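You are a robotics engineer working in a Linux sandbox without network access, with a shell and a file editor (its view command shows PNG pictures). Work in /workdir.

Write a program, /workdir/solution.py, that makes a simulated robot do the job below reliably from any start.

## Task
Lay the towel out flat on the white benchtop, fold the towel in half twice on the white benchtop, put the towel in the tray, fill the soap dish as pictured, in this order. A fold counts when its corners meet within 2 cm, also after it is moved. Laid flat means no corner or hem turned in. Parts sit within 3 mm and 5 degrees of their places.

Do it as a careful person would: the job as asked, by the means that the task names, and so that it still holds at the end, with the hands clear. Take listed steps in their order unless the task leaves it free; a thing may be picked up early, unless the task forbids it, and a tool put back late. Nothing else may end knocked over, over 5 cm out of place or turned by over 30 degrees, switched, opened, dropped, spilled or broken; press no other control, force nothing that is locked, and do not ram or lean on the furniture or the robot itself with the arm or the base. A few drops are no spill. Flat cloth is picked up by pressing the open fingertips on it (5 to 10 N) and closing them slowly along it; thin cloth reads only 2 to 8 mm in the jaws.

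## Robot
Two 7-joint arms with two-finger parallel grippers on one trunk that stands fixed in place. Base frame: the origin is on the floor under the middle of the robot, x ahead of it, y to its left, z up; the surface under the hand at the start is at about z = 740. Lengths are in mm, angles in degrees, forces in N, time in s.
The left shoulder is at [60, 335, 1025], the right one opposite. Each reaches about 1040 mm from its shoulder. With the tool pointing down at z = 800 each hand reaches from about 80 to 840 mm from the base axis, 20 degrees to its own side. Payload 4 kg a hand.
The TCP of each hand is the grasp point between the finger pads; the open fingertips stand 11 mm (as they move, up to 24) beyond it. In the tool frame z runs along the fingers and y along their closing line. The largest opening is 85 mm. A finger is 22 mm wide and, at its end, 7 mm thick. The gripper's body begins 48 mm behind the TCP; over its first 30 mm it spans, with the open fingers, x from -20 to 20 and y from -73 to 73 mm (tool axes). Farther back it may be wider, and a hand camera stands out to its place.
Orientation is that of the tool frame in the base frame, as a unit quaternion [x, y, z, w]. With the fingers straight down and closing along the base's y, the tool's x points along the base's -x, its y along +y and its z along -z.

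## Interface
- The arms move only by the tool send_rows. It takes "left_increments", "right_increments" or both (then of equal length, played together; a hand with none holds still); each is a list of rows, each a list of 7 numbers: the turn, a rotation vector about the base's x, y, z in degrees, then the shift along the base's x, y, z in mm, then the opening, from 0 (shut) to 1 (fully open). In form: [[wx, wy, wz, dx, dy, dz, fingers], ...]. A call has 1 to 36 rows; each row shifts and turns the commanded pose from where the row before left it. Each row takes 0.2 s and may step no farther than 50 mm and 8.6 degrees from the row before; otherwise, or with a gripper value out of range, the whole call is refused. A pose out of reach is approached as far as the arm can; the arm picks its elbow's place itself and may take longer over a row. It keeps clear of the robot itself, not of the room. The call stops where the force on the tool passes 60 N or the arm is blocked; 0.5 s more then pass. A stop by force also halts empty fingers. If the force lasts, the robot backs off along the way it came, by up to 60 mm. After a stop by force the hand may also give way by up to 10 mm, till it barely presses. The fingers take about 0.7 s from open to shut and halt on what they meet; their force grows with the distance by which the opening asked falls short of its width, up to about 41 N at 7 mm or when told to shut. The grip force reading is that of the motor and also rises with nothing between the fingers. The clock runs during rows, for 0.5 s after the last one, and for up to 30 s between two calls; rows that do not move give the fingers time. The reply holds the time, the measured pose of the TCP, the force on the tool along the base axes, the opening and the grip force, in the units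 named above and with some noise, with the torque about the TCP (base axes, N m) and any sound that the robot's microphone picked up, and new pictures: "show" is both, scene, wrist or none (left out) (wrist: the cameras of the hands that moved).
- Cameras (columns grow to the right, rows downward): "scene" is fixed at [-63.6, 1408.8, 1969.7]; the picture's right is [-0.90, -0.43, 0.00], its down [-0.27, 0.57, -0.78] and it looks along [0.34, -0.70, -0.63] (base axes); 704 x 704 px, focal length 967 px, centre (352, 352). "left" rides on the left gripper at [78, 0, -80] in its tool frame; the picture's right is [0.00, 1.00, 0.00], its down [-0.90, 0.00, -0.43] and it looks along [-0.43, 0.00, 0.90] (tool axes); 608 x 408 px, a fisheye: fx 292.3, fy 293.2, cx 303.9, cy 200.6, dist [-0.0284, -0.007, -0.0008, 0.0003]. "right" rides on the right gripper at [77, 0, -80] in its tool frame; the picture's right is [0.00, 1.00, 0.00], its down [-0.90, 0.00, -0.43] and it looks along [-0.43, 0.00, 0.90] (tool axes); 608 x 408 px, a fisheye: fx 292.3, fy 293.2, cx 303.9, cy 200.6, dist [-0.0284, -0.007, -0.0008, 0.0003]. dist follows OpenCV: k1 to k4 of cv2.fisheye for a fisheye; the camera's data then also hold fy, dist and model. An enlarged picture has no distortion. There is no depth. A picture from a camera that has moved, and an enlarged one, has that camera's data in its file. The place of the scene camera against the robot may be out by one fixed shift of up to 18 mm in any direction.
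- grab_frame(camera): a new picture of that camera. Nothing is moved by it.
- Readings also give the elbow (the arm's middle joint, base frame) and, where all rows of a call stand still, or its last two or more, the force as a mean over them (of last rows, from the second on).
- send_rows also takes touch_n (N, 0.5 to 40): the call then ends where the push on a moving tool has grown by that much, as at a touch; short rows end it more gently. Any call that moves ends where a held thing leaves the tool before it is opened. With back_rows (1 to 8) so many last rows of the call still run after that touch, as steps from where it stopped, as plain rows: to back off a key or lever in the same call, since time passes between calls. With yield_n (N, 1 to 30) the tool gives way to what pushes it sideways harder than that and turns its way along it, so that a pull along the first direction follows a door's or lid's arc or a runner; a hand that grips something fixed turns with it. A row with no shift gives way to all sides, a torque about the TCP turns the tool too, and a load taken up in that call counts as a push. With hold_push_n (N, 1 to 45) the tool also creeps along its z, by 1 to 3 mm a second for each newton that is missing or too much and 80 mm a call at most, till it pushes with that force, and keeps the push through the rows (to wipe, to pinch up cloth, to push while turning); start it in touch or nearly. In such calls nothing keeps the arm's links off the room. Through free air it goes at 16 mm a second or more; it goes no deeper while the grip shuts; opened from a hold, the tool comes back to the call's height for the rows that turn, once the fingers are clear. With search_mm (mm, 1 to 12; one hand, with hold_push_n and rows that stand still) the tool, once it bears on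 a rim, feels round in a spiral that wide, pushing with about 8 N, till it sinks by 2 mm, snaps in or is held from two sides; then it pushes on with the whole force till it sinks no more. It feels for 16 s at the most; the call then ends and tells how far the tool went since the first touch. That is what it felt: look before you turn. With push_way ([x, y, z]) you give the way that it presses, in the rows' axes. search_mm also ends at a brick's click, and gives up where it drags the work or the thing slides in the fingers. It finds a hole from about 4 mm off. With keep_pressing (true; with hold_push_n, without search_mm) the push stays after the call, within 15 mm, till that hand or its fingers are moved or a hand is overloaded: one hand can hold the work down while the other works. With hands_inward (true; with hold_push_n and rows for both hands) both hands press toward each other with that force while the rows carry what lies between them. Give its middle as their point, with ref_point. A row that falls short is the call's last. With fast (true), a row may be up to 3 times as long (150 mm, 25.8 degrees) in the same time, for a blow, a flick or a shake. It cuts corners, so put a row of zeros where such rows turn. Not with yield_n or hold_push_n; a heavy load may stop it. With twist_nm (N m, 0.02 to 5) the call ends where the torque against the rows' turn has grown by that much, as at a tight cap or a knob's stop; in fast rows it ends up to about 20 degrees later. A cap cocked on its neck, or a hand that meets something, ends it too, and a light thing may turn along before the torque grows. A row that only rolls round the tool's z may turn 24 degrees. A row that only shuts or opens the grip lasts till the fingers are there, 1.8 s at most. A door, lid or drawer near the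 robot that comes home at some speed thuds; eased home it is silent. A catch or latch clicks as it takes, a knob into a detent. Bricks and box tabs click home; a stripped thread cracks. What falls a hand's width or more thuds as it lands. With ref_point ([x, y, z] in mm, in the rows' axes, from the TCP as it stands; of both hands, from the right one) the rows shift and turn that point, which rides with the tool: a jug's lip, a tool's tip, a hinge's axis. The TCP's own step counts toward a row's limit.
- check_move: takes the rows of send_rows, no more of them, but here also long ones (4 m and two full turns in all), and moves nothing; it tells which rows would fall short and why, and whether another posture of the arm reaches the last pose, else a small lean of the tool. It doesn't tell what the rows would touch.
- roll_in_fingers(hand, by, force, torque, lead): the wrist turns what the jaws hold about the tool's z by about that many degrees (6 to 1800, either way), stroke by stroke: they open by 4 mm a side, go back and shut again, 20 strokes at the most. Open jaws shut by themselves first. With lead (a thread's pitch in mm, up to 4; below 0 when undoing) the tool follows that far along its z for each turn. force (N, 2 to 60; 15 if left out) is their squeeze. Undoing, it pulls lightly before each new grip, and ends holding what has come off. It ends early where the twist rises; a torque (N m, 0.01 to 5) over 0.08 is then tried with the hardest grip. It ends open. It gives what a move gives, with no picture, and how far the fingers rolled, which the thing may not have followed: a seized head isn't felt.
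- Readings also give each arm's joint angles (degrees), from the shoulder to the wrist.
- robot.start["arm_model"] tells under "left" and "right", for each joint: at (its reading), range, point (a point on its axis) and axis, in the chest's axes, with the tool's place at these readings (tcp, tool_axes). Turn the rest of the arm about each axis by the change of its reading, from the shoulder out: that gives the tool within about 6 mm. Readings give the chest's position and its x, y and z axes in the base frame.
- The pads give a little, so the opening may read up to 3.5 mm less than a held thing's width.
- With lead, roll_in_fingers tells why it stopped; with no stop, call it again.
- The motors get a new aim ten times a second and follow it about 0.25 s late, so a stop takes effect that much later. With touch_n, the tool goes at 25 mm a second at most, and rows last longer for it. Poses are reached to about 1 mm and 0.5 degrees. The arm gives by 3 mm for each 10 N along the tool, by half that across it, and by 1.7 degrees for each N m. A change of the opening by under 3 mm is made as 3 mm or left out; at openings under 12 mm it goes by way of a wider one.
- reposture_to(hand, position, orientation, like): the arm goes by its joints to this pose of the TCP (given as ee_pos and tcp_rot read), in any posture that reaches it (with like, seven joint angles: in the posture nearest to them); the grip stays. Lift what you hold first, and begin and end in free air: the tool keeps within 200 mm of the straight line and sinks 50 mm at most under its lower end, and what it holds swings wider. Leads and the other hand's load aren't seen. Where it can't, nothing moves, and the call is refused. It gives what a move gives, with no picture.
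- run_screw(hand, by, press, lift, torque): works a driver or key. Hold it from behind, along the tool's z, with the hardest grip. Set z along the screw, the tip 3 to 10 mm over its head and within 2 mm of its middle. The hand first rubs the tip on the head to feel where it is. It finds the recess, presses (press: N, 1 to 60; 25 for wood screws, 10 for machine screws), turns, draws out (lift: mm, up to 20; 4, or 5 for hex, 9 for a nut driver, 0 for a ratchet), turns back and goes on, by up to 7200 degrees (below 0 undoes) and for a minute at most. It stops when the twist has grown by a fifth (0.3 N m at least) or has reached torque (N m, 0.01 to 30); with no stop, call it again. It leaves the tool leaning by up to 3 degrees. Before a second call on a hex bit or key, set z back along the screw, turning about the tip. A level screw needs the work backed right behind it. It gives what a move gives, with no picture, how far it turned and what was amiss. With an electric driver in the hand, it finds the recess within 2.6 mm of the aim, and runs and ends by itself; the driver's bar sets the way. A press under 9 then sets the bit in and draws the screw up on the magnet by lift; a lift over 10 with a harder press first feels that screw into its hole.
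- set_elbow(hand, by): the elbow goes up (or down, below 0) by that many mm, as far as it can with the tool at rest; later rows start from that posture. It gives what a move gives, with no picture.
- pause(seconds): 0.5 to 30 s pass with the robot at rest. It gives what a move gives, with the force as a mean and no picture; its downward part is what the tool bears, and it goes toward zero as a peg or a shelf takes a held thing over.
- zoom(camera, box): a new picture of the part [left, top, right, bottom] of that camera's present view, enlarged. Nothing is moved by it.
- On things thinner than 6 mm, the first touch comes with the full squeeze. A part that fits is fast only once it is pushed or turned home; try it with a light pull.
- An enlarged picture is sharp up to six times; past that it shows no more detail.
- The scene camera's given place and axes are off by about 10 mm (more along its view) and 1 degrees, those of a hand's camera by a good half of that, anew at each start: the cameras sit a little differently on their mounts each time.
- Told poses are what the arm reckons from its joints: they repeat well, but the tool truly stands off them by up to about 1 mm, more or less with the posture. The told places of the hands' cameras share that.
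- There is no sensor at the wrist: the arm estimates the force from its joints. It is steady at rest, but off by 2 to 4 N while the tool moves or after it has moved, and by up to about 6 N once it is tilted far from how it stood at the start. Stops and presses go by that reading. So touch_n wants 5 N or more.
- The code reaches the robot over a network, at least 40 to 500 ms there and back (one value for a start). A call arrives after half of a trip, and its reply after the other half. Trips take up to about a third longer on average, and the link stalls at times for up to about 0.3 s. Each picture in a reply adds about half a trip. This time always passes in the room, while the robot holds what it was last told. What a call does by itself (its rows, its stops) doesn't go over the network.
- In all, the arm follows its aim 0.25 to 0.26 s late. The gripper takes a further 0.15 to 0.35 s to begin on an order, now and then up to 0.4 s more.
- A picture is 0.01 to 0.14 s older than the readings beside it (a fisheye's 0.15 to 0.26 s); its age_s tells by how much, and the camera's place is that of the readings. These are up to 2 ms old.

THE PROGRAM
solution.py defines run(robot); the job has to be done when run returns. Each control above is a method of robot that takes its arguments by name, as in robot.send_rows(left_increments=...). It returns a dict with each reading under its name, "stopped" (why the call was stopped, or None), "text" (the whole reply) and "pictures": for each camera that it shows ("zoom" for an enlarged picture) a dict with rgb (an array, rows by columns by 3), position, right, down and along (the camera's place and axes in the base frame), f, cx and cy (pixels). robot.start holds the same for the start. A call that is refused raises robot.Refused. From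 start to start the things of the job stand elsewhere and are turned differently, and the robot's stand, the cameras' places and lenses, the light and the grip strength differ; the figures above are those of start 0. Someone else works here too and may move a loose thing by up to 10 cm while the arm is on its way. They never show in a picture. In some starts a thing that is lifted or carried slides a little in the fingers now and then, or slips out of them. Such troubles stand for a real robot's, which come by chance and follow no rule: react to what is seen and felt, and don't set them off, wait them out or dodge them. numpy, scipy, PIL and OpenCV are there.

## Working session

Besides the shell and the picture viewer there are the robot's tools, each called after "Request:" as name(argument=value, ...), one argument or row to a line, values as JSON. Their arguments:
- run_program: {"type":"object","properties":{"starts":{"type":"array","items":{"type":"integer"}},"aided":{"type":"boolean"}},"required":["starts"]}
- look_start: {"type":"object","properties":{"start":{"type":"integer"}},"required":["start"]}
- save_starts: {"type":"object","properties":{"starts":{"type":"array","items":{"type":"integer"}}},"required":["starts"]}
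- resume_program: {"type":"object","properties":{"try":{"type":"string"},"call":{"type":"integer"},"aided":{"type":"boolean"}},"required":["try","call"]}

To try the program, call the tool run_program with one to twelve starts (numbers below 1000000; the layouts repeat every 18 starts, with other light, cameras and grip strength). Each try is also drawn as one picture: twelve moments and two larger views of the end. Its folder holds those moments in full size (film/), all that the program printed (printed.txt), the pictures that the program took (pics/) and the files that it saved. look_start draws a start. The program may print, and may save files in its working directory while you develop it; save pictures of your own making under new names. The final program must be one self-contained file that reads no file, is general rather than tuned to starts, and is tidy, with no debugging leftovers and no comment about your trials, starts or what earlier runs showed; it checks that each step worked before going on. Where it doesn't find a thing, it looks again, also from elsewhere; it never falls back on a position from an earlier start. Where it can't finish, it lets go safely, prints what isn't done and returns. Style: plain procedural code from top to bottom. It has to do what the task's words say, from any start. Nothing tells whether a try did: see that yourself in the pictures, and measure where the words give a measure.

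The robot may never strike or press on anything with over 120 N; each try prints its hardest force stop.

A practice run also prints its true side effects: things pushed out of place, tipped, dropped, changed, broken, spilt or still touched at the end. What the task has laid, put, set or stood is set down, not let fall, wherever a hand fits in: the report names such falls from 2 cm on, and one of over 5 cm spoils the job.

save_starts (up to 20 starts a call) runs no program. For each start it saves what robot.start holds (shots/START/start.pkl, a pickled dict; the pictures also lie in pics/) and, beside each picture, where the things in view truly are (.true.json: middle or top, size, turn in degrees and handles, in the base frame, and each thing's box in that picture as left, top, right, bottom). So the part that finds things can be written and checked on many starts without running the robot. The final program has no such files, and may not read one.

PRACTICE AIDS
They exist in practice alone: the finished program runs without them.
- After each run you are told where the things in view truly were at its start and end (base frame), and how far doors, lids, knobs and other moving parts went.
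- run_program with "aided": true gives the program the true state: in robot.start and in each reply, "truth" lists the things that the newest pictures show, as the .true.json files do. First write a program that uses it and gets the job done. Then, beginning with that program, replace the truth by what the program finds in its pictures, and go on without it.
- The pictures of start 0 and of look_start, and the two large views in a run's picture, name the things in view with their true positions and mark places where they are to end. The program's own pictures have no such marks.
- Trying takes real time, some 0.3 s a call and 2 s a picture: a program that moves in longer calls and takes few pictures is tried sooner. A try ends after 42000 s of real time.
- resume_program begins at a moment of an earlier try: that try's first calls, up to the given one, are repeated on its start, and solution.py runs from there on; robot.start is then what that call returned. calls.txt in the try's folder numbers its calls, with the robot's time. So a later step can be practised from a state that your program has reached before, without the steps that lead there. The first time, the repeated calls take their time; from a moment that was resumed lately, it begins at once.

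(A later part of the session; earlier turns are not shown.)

View /workdir/view/a.png

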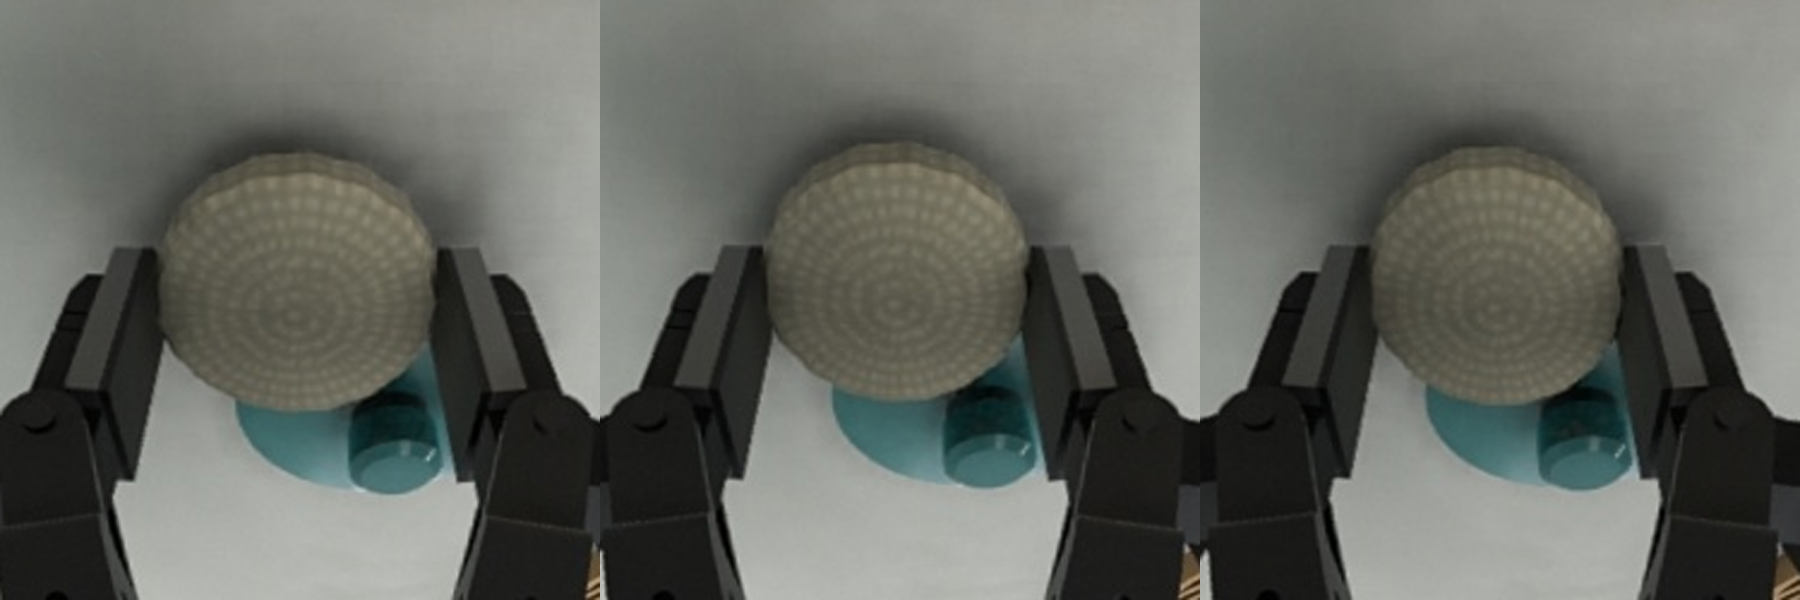

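```bash
cd /workdir && for f in dev/d_towel_013.py dev/d_towel_026.py dev/src_027/d_towel.py; do echo "=========== $f"; sed -n '/^def turn_over/,/^def [a-su-z]/p;/^def fold_lengthwise/,/^def /p' $f | head -60; done; cat dev/e4.py dev/e5.py | cut -c1-200
```

```text
=========== dev/d_towel_013.py
def fold_lengthwise(towel):
    """Pinch both ends of the long middle line, so that the halves hang together, and lay them down."""
    a, b, c, d = (corner['point'] for corner in four_corners(towel))
    way = unit(a + d - b - c) * np.sign((a + d - b - c)[1])
    places = line_ends(towel, (a + b + c + d) / 4 - across(way) * FOLD['bias1'], way, FOLD['inset'])
    pinch({hand: (places[hand], yaw_to_close(hand, places[hand], across(way), 90 - heading(way)), FOLD['first'], vec(0, 0))
           for hand in HANDS})
    middle, bearing = take_crease(0)
    carry_crease([(vec(*middle, SHORT / 2 + 30), bearing, 0)], 20)
    lay_crease(vec(max(S['edge'] + 35, min(S['edge'] + 130, 425)), work_middle()[1]), 90, SHORT / 2 - 12, 40, 7)


def fold_across(towel):
=========== dev/d_towel_026.py
def fold_lengthwise(towel):
    """Pinch both ends of the long middle line, so that the halves hang together, and lay them down."""
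    a, b, c, d = (corner['point'] for corner in four_corners(towel))
    line = unit(a + d - b - c) * np.sign((a + d - b - c)[1])
    places = line_ends(towel, (a + b + c + d) / 4, line, FOLD['inset'])
    pinch({hand: (places[hand], yaw_to_close(hand, places[hand], across(line), 90 - heading(line)), FOLD['first'], vec(0, 0))
           for hand in HANDS})
    middle = take_crease(across(line))
    carry_crease([(middle, SHORT / 2 + 35, across(line), 0)], 20)
    lay_crease(vec(max(S['edge'] + 35, 370), S['left end'] - 230), vec(-1, 0), SHORT / 2 - 8, 35, 12, 0)


def fold_across(towel):
=========== dev/src_027/d_towel.py
def fold_lengthwise(towel):
    """Pinch both ends of the long middle line, so that the halves hang together, and lay them down."""
    a, b, c, d = (corner['point'] for corner in four_corners(towel))
    line = unit(a + d - b - c) * np.sign((a + d - b - c)[1])
    middle = (a + b + c + d) / 4 - across(line) * FOLD['bias']
    places = {hand: line_end(towel, middle, SIDE[hand] * line) - SIDE[hand] * line * 17 for hand in HANDS}
    pinch({hand: (place, yaw_to_close(hand, place, across(line), 90 - heading(line)), 28, vec(0, 0))
           for hand, place in places.items()})
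    carry_crease([(take_crease(across(line)), SHORT / 2 + 35, 0)], across(line), 20)
    way, hang, drag = vec(-1, 0), SHORT / 2 - 12, 40
    end = folding_place() + way * 63
    carry_crease([(end - way * (hang + drag), hang + 55, 0)], way, 35)
    carry_crease([(end - way * back, height, 0) for back, height in laying_curve(hang, drag, 7)], way, 25)
    move({hand: [(pose(hand)[0] + vec(*way * 12, 0), None, 40)] for hand in HANDS}, rows=5, rest=1)
    shift(HANDS, vec(*way * 8, 60), step=20)


def fold_across(towel):
def run(robot):
    init(robot)
    D = down(180); m = np.array(truth('towel')['centre'])
    s = {573:0, 638:1, 572:2, 570:3, 469:4, 444:5, 628:6, 538:7, 627:8, 532:9, 585:10, 555:11, 452:12, 513:13, 500:14, 554:15, 355:16, 511:17}[int(m[0])]
    repose('left', park('left')[0], D); repose('right', [m[0], m[1]-100, 1050], D)
    mid, edge = make_room(robot)
    C, m = look(mid, False)
    w, ins = [(50, 18), (60, 25), (40, 15)][s % 3]
    u = unit(m - C[0]); p = C[0] + ins * u
    yaw = pick_yaw('right', p, ang(u) + 90, -90)
    pinch2({'right': (p, yaw)}, w)
    t = tip('right')
    carry({'right': [(t + [0, 0, 100], yaw, 0), (A(*m, 1000), yaw, 0), (A(mid[0], mid[1] + 100, 1230), yaw - 90, 0)]}, show='both'); st('hang')
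    carry({'right': [(A(mid[0], mid[1] + 170, 1200), yaw - 90, 0), (A(mid[0], mid[1] + 60, 1000), yaw - 90, 0), (A(mid[0], mid[1] - 190, 775), yaw - 90, 0), (A(mid[0], mid[1] - 225, 750), yaw - 90, 0)
    release(['right'])
    C, m = look(mid, False)
    e = unit(C[3] - C[0]); nrm = A(-e[1], e[0]); nrm *= np.sign(nrm @ (m - C[0]))
    pa = C[0] + 28 * unit(m - C[0]); pb = C[3] - e * 25 + nrm * 15
    # lay toward the left with the right hand far
    turn = 90 + (90 - ang(e))
    ya = pick_yaw('right', pa, ang(m - C[0]) + 90, turn); yb = pick_yaw('left', pb, ang(e), turn)
    pinch2({'right': (pa, ya), 'left': (pb, yb)}, w)
    half = 122
    def both(c, z, a, sl, f):
        return {'left': (A(*(c + half * dirv(a)), z), yb + f * turn, sl), 'right': (A(*(c - half * dirv(a)), z), ya + f * turn, sl)}
    def go(L, **kw): return carry({h: [x[h] for x in L] for h in ('left', 'right')}, **kw)
    c0 = (pa + pb) / 2
    go([both(c0, 850, ang(e), 0, 0), both(mid, 1170, ang(e), 5, 0)], show='both'); st('hang2')
    go([both(mid + [0, -80], 1170, ang(e) + turn / 2, 15, .5), both(mid + [0, -170], 1160, 180, 27, 1)], show='both'); st('turned')
    go([both(mid + [0, -150], 1100, 180, 27, 1), both(mid + [0, 130], 800, 180, 27, 1), both(mid + [0, 185], 748, 180, 27, 1)], show='both'); st('laid')
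    release(['left', 'right'])
    C, m = look(mid)
def aim(pic, P, r):
    d = np.array(P, float) - pic['position']
    x, y, z = d @ np.array(pic['right']), d @ np.array(pic['down']), d @ np.array(pic['along'])
    q = np.hypot(x, y) + 1e-9; t = np.arctan2(q, z); k = pic['dist']
    td = t * (1 + k[0]*t**2 + k[1]*t**4)
    u, v = pic['cx'] + pic['f']*td*x/q, pic['cy'] + pic['fy']*td*y/q
    h = max(35, r * pic['f'] / np.linalg.norm(d))
    return [int(max(0, u - h)), int(max(0, v - h)), int(min(608, u + h)), int(min(408, v + h))]

def run(robot):
    init(robot)
    T = {t['name']: t for t in robot.start['truth']}
    log = []
    def shot(tag, names, boxes=()):
        move(right=(None, None, None), hold=1)
        pic = robot.grab_frame(camera='right')['pictures']['right']
        log.append((tag, None, pose('right')[0], pose('right')[1].as_quat(), pic))
        for b in boxes:
            log.append((tag, 'box', pose('right')[0], pose('right')[1].as_quat(), robot.zoom(camera='right', box=b)['pictures']['zoom']))
        for n in names:
            try: log.append((tag, n, pose('right')[0], pose('right')[1].as_quat(), robot.zoom(camera='right', box=aim(pic, T[n]['centre'], 70))['pictures']['zoom']))
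            except Exception as e: pass
    repose('left', [260, 560, 1130], down(180))
    L = Rot.from_euler('y', -13, degrees=True) * down(180)
    repose('right', [450, -80, 1240], L)
    shot('first', [], [[152, 0, 456, 304]])
    edge = T['white benchtop']['top'][0] - 370; m = T['towel']['centre']; s = np.array(T['round soap']['centre'])
    names = ['round soap', 'drain grid', 'loofah pad', 'soap dish', 'dish lid']
    move(right=([edge + 120, m[1] + 150, 1170], L, 1)); shot('tray', names[:1], [[152, 0, 456, 304]])
    move(right=([edge + 120, m[1] - 330, 1170], L, 1)); shot('parts', names, [[152, 0, 456, 304]])
    move(right=([edge + 120, s[1] - 200, 1100], L, 1)); shot('beyond', names[:2])
    for yaw in (270, 180, 90):
        p = A(s[0], s[1], 870)
        move(right=(p, down(yaw), 1)); shot('close%d' % yaw, names[:1])
    for n in names[1:]:
        move(right=(A(*T[n]['centre'][:2], 870), down(180), 1)); shot('over', [n])
    save('survey', (T, log))
```

```bash
cd /workdir && wc -l src/*.py && cat src/a_vision.py
```

```text
  306 src/a_vision.py
  282 src/b_motion.py
  227 src/c_parts.py
  543 src/d_towel.py
   47 src/e_run.py
 1405 total
"""Lay the towel flat, fold it twice, put it in the tray, then fill the soap dish.

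Lengths are in mm and angles in degrees, in the base frame. A "tip" is the lowest point of
the shut fingers. The right hand's camera does the measuring; the left one checks the tray.
"""
from contextlib import suppress

import cv2
import numpy as np
from scipy.optimize import least_squares
from scipy.spatial.transform import Rotation

BENCH = 740.0
SHORT, LONG, DIAGONAL = 300.0, 400.0, 500.0
PINCH, INSET = 36.0, 14.0  # The opening for pinching a corner, and how far inside the hem.
# A pinched hem turns over as it lands, so the fingers stop short of where it is to lie.
SHORT_OF = {'first': 43.0, 'left': 43.0, 'right': 39.0}
SHEAR = 12.0  # The first fold is laid this far aside: the outer layer of the second has the longer way round.
LEAD = {'first': -8.0, 'left': 0.0, 'right': 8.0}  # How far a wrist leans the way of a fold by its end.
ROUNDS = 30
DOWN = [0, 0, -1]
HANDS = ('left', 'right')
SIDE = {'left': 1, 'right': -1}
SHOULDER = {'left': np.array([60.0, 335, 1025]), 'right': np.array([60.0, -335, 1025])}
# Of each part: radius and height of the rim that it shows from above, its tint against the bench,
# the width that is gripped, how far the jaws squeeze it and how high their tips stand on it,
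# how far it enters the dish's mouth before it is let go, and how high its foot sits in the dish.
PARTS = {
    'soap': dict(radius=24.0, height=16, rim=15.0, tint=(0.36, 1.05), grip=48, squeeze=4, hold=7.0, enters=7.0, seat=27),
    'grid': dict(radius=29.0, height=12, rim=12.0, tint=(0.27, 0.42), grip=58, squeeze=4, hold=5.5, enters=5.5, seat=5),
    'loofah': dict(radius=27.2, height=10, rim=8.0, tint=(0.0, 0.16), grip=55, squeeze=5, hold=4.0, enters=4.0, seat=17),
    'dish': dict(radius=35.0, height=50, rim=50.0, tint=(-0.55, -0.05), grip=70, squeeze=5, hold=25.0),
    'lid': dict(radius=35.0, height=29, rim=8.0, tint=(-0.55, -0.05), grip=20, squeeze=6, hold=16.0, enters=5.0, seat=45),
}
FILLING = ('grid', 'loofah', 'soap', 'lid')

# What the program knows: the robot, its last reply, the openings asked, the camera's correction.
S = {}


class Mishap(Exception):
    """A move or a grip went wrong; the step may be tried again."""


class GiveUp(Exception):
    """A step cannot be finished."""


# ---------------------------------------------------------------- geometry

def vec(*values):
    return np.array(values, float)


def length(v):
    return float(np.linalg.norm(v))


def unit(v):
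    return np.asarray(v, float) / max(length(v), 1e-9)


def heading(v):
    return float(np.degrees(np.arctan2(v[1], v[0])))


def along(angle):
    return vec(np.cos(np.radians(angle)), np.sin(np.radians(angle)))


def across(v):
    return vec(-v[1], v[0])


def wrap(angle, period=360):
    return (angle + period / 2) % period - period / 2


# ---------------------------------------------------------------- pictures

def project(picture, points, mount=None):
    """Pixels of base-frame points; mount is the camera's shift and turn in the tool frame."""
    mount = S['mount'][picture['hand']] if mount is None else mount
    tool = picture['tool']
    axes = np.array([picture['right'], picture['down'], picture['along']], float)
    axes = Rotation.from_rotvec(tool.apply(mount[3:]), degrees=True).apply(axes)
    rays = (np.asarray(points, float) - picture['position'] - tool.apply(mount[:3])) @ axes.T
    x, y, z = np.moveaxis(rays, -1, 0)
    if 'dist' in picture:
        radius = np.hypot(x, y) + 1e-9
        theta = np.arctan2(radius, z)
        scale = theta * (1 + sum(k * theta ** (2 * i + 2) for i, k in enumerate(picture['dist']))) / radius
    else:
        scale = 1 / np.maximum(z, 1e-3)
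    return np.stack([picture['cx'] + picture['f'] * scale * x,
                     picture['cy'] + picture.get('fy', picture['f']) * scale * y], -1)


def sample(picture, points):
    """Redness, yellowness (both against the bench) and brightness at a grid of points; nan if unseen."""
    pixels = project(picture, points).astype(np.float32)
    rgb = cv2.remap(picture['rgb'].astype(np.float32), pixels[..., 0], pixels[..., 1], cv2.INTER_LINEAR,
                    borderValue=(np.nan,) * 3)
    red, green, blue = np.moveaxis(np.log(rgb + 10), -1, 0)
    white = S['white'][picture['hand']]
    return np.stack([red - green - white[0], green - blue - white[1], green], -1).astype(np.float32)


def plan_view(picture, low, high, height, step):
    """The picture seen from above on a level plane: rows run along x, columns along y."""
    x, y = np.meshgrid(np.arange(low[0], high[0], step), np.arange(low[1], high[1], step), indexing='ij')
    return sample(picture, np.stack([x, y, np.full_like(x, BENCH + height, float)], -1))


def learn_white(picture, low, high):
    """Take the colour of the bench, which fills most of this box, as white for the picture's camera."""
    S['white'][picture['hand']] += np.nanmedian(plan_view(picture, low, high, 0, 4.0)[..., :2], axis=(0, 1))


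def slopes(view, blur):
    smooth = cv2.GaussianBlur(view, (0, 0), blur) * np.float32([1.5, 1.5, 1])
    return [np.nan_to_num(np.gradient(smooth, axis=k)) for k in (0, 1)]


def biggest_outline(mask, low, step):
    """Outline of the mask's biggest patch as base-frame points, or None."""
    mask = cv2.morphologyEx(mask.astype(np.uint8), cv2.MORPH_OPEN, np.ones((3, 3), np.uint8))
    outlines = cv2.findContours(mask, cv2.RETR_EXTERNAL, cv2.CHAIN_APPROX_NONE)[0]
    if not outlines:
        return None
    return (max(outlines, key=cv2.contourArea)[:, 0, ::-1] * step + np.asarray(low)).astype(np.float32)


def cloth_mask(view):
    return (view[..., 0] > 0.21) & (view[..., 1] < 0.36 * view[..., 0] + 0.02) & (view[..., 1] > -0.08)


def wood_mask(view):
    return (view[..., 0] > 0.12) & (view[..., 1] > 0.36 * view[..., 0] + 0.02)


def ring_fit(view, radius, step):
    """For each place, the share of a circle round it that runs along an edge."""
    gx, gy = slopes(view, 1.0)
    power = (gx ** 2 + gy ** 2).sum(-1)
    power = 0.6 * power + 0.4 * cv2.dilate(power, np.ones((7, 7), np.uint8)) + 0.008 ** 2
    reach = int(radius / step) + 4
    x, y = np.mgrid[-reach:reach + 1, -reach:reach + 1]
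    ring = np.exp(-0.5 * (np.hypot(x, y) - radius / step) ** 2)
    ring /= ring.sum()
    angle = 2 * np.arctan2(y, x)
    return (cv2.filter2D((gx ** 2 - gy ** 2).sum(-1) / power, -1, ring * np.cos(angle))
            + cv2.filter2D(2 * (gx * gy).sum(-1) / power, -1, ring * np.sin(angle)))


def disc_mean(image, radius, hole):
    reach = int(radius)
    x, y = np.mgrid[-reach:reach + 1, -reach:reach + 1]
    disc = ((hole <= np.hypot(x, y)) & (np.hypot(x, y) <= radius)).astype(np.float32)
    return cv2.filter2D(np.nan_to_num(image), -1, disc / disc.sum())


def spot_part(picture, name, low, high, step, lift=0.0, taken=()):
    """The likeliest place of a part within a box, and how well it fits there (up to about 1)."""
    part = PARTS[name]
    low, high = np.asarray(low) - 45, np.asarray(high) + 45
    view = plan_view(picture, low, high, part['rim'] + lift, step)
    fit = ring_fit(view, part['radius'], step)
    if name == 'dish':
        fit = 0.55 * (fit + ring_fit(view, part['radius'] - 4.5, step))
    if name == 'lid':
        fit = 0.75 * fit + 0.35 * ring_fit(plan_view(picture, low, high, 28 + lift, step), 10, step)
    tint = disc_mean(view[..., :2], (part['radius'] - 1) / step, 30 / step if name == 'dish' else 0)
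    own = vec(*part['tint'])
    share = tint @ own / (own @ own)
    off = np.abs(tint @ across(unit(own)))
    weakest = 0.15 if name in ('dish', 'lid') else 0.45
    fit = fit * np.clip(share / weakest, 0, 1) * np.clip(3.2 - share, 0, 1)
    fit = fit * np.clip(2 - off / (0.05 + 0.22 * length(own)), 0, 1)
    for place in taken:
        cv2.circle(fit, tuple(int(i) for i in ((place - low) / step)[::-1]), int(40 / step), 0, -1)
    margin = int(45 / step)
    fit = fit[margin:-margin, margin:-margin]
    best = np.unravel_index(fit.argmax(), fit.shape)
    return low + (np.array(best) + margin) * step, float(fit[best])


def fit_rim(picture, name, centre, lift=0.0):
    """The middle of a part to a fraction of a mm, from its outline along 90 spokes."""
    part = PARTS[name]
    spokes = np.array([along(a) for a in range(0, 360, 4)])
    soft = name == 'loofah'
    terms = np.c_[spokes, np.ones(90), soft * np.array([along(2 * a) for a in range(0, 360, 4)])]
    for width in (4.0, 3.0) if soft else (3.0, 1.5):
        radii = part['radius'] + np.arange(-width, width + 0.01, 0.1)
        wall_seen = spokes @ (picture['position'][:2] - centre) > part['radius']
        heights = BENCH + lift + np.where(wall_seen & (name != 'dish'), 1, part['rim'])
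        points = np.zeros((len(spokes), len(radii), 3))
        points[..., :2] = centre + spokes[:, None] * radii[:, None]
        points[..., 2] = heights[:, None]
        view = cv2.GaussianBlur(sample(picture, points), (0, 0), 2.5, sigmaY=0.7)
        weights = (0, 1, 0) if name == 'soap' else (1.5, 1.5, 1)
        edges = np.nan_to_num(np.linalg.norm(np.gradient(view, axis=1) * weights, axis=-1))
        found = radii[edges.argmax(1)] - part['radius']
        fit = least_squares(lambda p: terms @ p - found, np.zeros(5), loss='cauchy', f_scale=0.25 + 0.25 * soft)
        centre = centre + fit.x[:2]
    return centre, float(np.mean(np.abs(fit.fun) < 0.6 + 0.4 * soft))


def first_line(view, start, least):
    """Going down from row start, the first row along which a straight edge crosses most of the view."""
    slope = cv2.blur(slopes(view, 0.8)[0], (31, 1))
    crest = np.linalg.norm(slope - cv2.blur(slope, (1, 15)), axis=-1)
    share = np.clip(crest / 0.012, 0, 1).mean(1)
    hits = [row for row in range(min(start, len(share) - 1), 6, -1) if share[row] > least]
    if not hits:
        return None
    return hits[0] - 6 + int(np.linalg.norm(slope, axis=-1).mean(1)[hits[0] - 6:hits[0] + 1].argmax())


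def find_tray(picture, low, high):
    """Middle of the tray and heading of its long side, or None."""
    view = cv2.blur(plan_view(picture, low, high, 24, 2.0), (3, 3))
    wood = cv2.morphologyEx(wood_mask(view).astype(np.uint8), cv2.MORPH_OPEN, np.ones((5, 5), np.uint8))
    outline = biggest_outline(cv2.morphologyEx(wood, cv2.MORPH_CLOSE, np.ones((9, 9), np.uint8)), low, 2.0)
    if outline is None:
        return None
    centre, size, angle = cv2.minAreaRect(outline)
    if not (205 < min(size) < 255 and 255 < max(size) < 305):
        return None
    return vec(*centre), wrap(angle + (90 if size[1] > size[0] else 0), 180)


def fit_mount(sights, guess):
    """The camera's shift and turn on the hand that make all sights of the soap agree."""
    def misses(p):
        soap = vec(p[6], p[7], BENCH + 8)
        errors = [(project(picture, soap, p[:6]) - pixel) * length(soap - picture['position']) / picture['f'] / 0.3
                  for picture, pixel in sights]
        return np.r_[np.ravel(errors), p[:3] / 5, p[3:6] / 0.5]
    fit = least_squares(misses, np.r_[np.zeros(6), guess])
    return fit.x[:6], 0.3 * float(np.abs(fit.fun[:-6]).max())


def fit_leg(points):
    """A straight line through points that run away from a corner: its middle, way and worst miss."""
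    middle = points.mean(0)
    way = np.linalg.svd(points - middle)[2][0]
    way = way * np.sign(way @ (points[-1] - points[0]))
    return middle, way, float(np.abs((points - middle) @ across(way)).max())


def find_corners(outline, creases, low):
    """Tips of the outline. 'sure' tells how much each looks like a bare corner of the towel."""
    steps = np.r_[0, np.cumsum(np.linalg.norm(np.diff(outline, axis=0), axis=1))]
    line = np.stack([np.interp(np.arange(steps[-1]), steps, outline[:, k]) for k in (0, 1)], -1)
    line = sum(np.roll(line, k, 0) for k in range(-2, 3)) / 5
    back, ahead = np.roll(line, 18, 0) - line, np.roll(line, -18, 0) - line
    angles = np.abs(wrap(np.degrees(np.arctan2(*back.T[::-1]) - np.arctan2(*ahead.T[::-1]))))
    corners = []
    for i in np.argsort(angles):
        if angles[i] > 130 and corners:
            break
        if angles[i] > angles.take(range(i - 20, i + 21), mode='wrap').min():
            continue
        if cv2.pointPolygonTest(outline, tuple(map(float, line[i] + (back[i] + ahead[i]) / 2)), False) < 0:
            continue
        legs = [fit_leg(line.take(i + sign * np.arange(7, 42), 0, mode='wrap')) for sign in (1, -1)]
        (p, u, miss_u), (q, v, miss_v) = legs
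        angle = np.degrees(np.arccos(np.clip(u @ v, -1, 1)))
        point = p + u * ((q - p) @ across(v)) / (u @ across(v)) if 50 < angle < 130 else line[i]
        wedge = np.array([line[i] + a * u + b * v for a in range(7, 48, 2) for b in range(7, 48, 2) if min(a, b) < 36])
        cells = np.clip((wedge - low).astype(int), 0, np.array(creases.shape) - 1)
        flaws = vec((angle - 90) / 16, max(miss_u, miss_v) / 3.5, length(point - line[i]) / 8,
                    np.percentile(creases[cells[:, 0], cells[:, 1]], 97) / 0.07)
        corners.append(dict(point=point if length(point - line[i]) < 6 else line[i], legs=(u, v),
                            inward=unit(u + v), sure=float(np.exp(-flaws @ flaws)),
                            square=abs(angle - 90) < 24 and length(point - line[i]) < 7))
    return corners


def edge_share(towel, a, b):
    """How much of the way from a to b runs along a visible edge: a hem that nothing lies over."""
    way = unit(b - a)
    points = a + np.linspace(40, 290, 64)[:, None, None] * way + np.arange(-14, 15)[:, None] * across(way)
    cells = np.clip((points - towel['low']).astype(int), 0, np.array(towel['edges'].shape) - 1)
    return float(np.clip(towel['edges'][cells[..., 0], cells[..., 1]].max(1) / 0.04, 0, 1).mean())


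def fit_rectangle(outline):
    """The outline's bounding rectangle: middle, way of its long side, size, and its widest gap to the cloth."""
    box = cv2.boxPoints(cv2.minAreaRect(outline)).astype(float)
    sides = sorted((box[1] - box[0], box[2] - box[1]), key=length)
    rim = [box[k] + (box[k - 1] - box[k]) * t for k in range(4) for t in np.arange(0, 1, 0.05)]
    gap = max(-cv2.pointPolygonTest(outline, tuple(map(float, p)), True) for p in rim)
    return dict(middle=box.mean(0), way=unit(sides[1]), size=vec(length(sides[0]), length(sides[1])), gap=gap)


def hem_depth(view, outline, low):
    """How far inside the towel's outline a hem or a sharp crease still shows."""
    inside = cv2.fillPoly(np.zeros(view.shape[:2], np.uint8), [(outline - low)[:, ::-1].astype(np.int32)], 1)
    depth = cv2.distanceTransform(inside, cv2.DIST_L2, 5)
    light = np.nan_to_num(view[..., 2])
    lines = np.hypot(*np.gradient(cv2.GaussianBlur(light, (0, 0), 1.0) - cv2.GaussianBlur(light, (0, 0), 3.0)))
    shown = depth[lines > max(0.033, 4.2 * np.median(lines[depth > 10]))]
    return float(np.sort(np.r_[np.zeros(60), shown])[-60])
```

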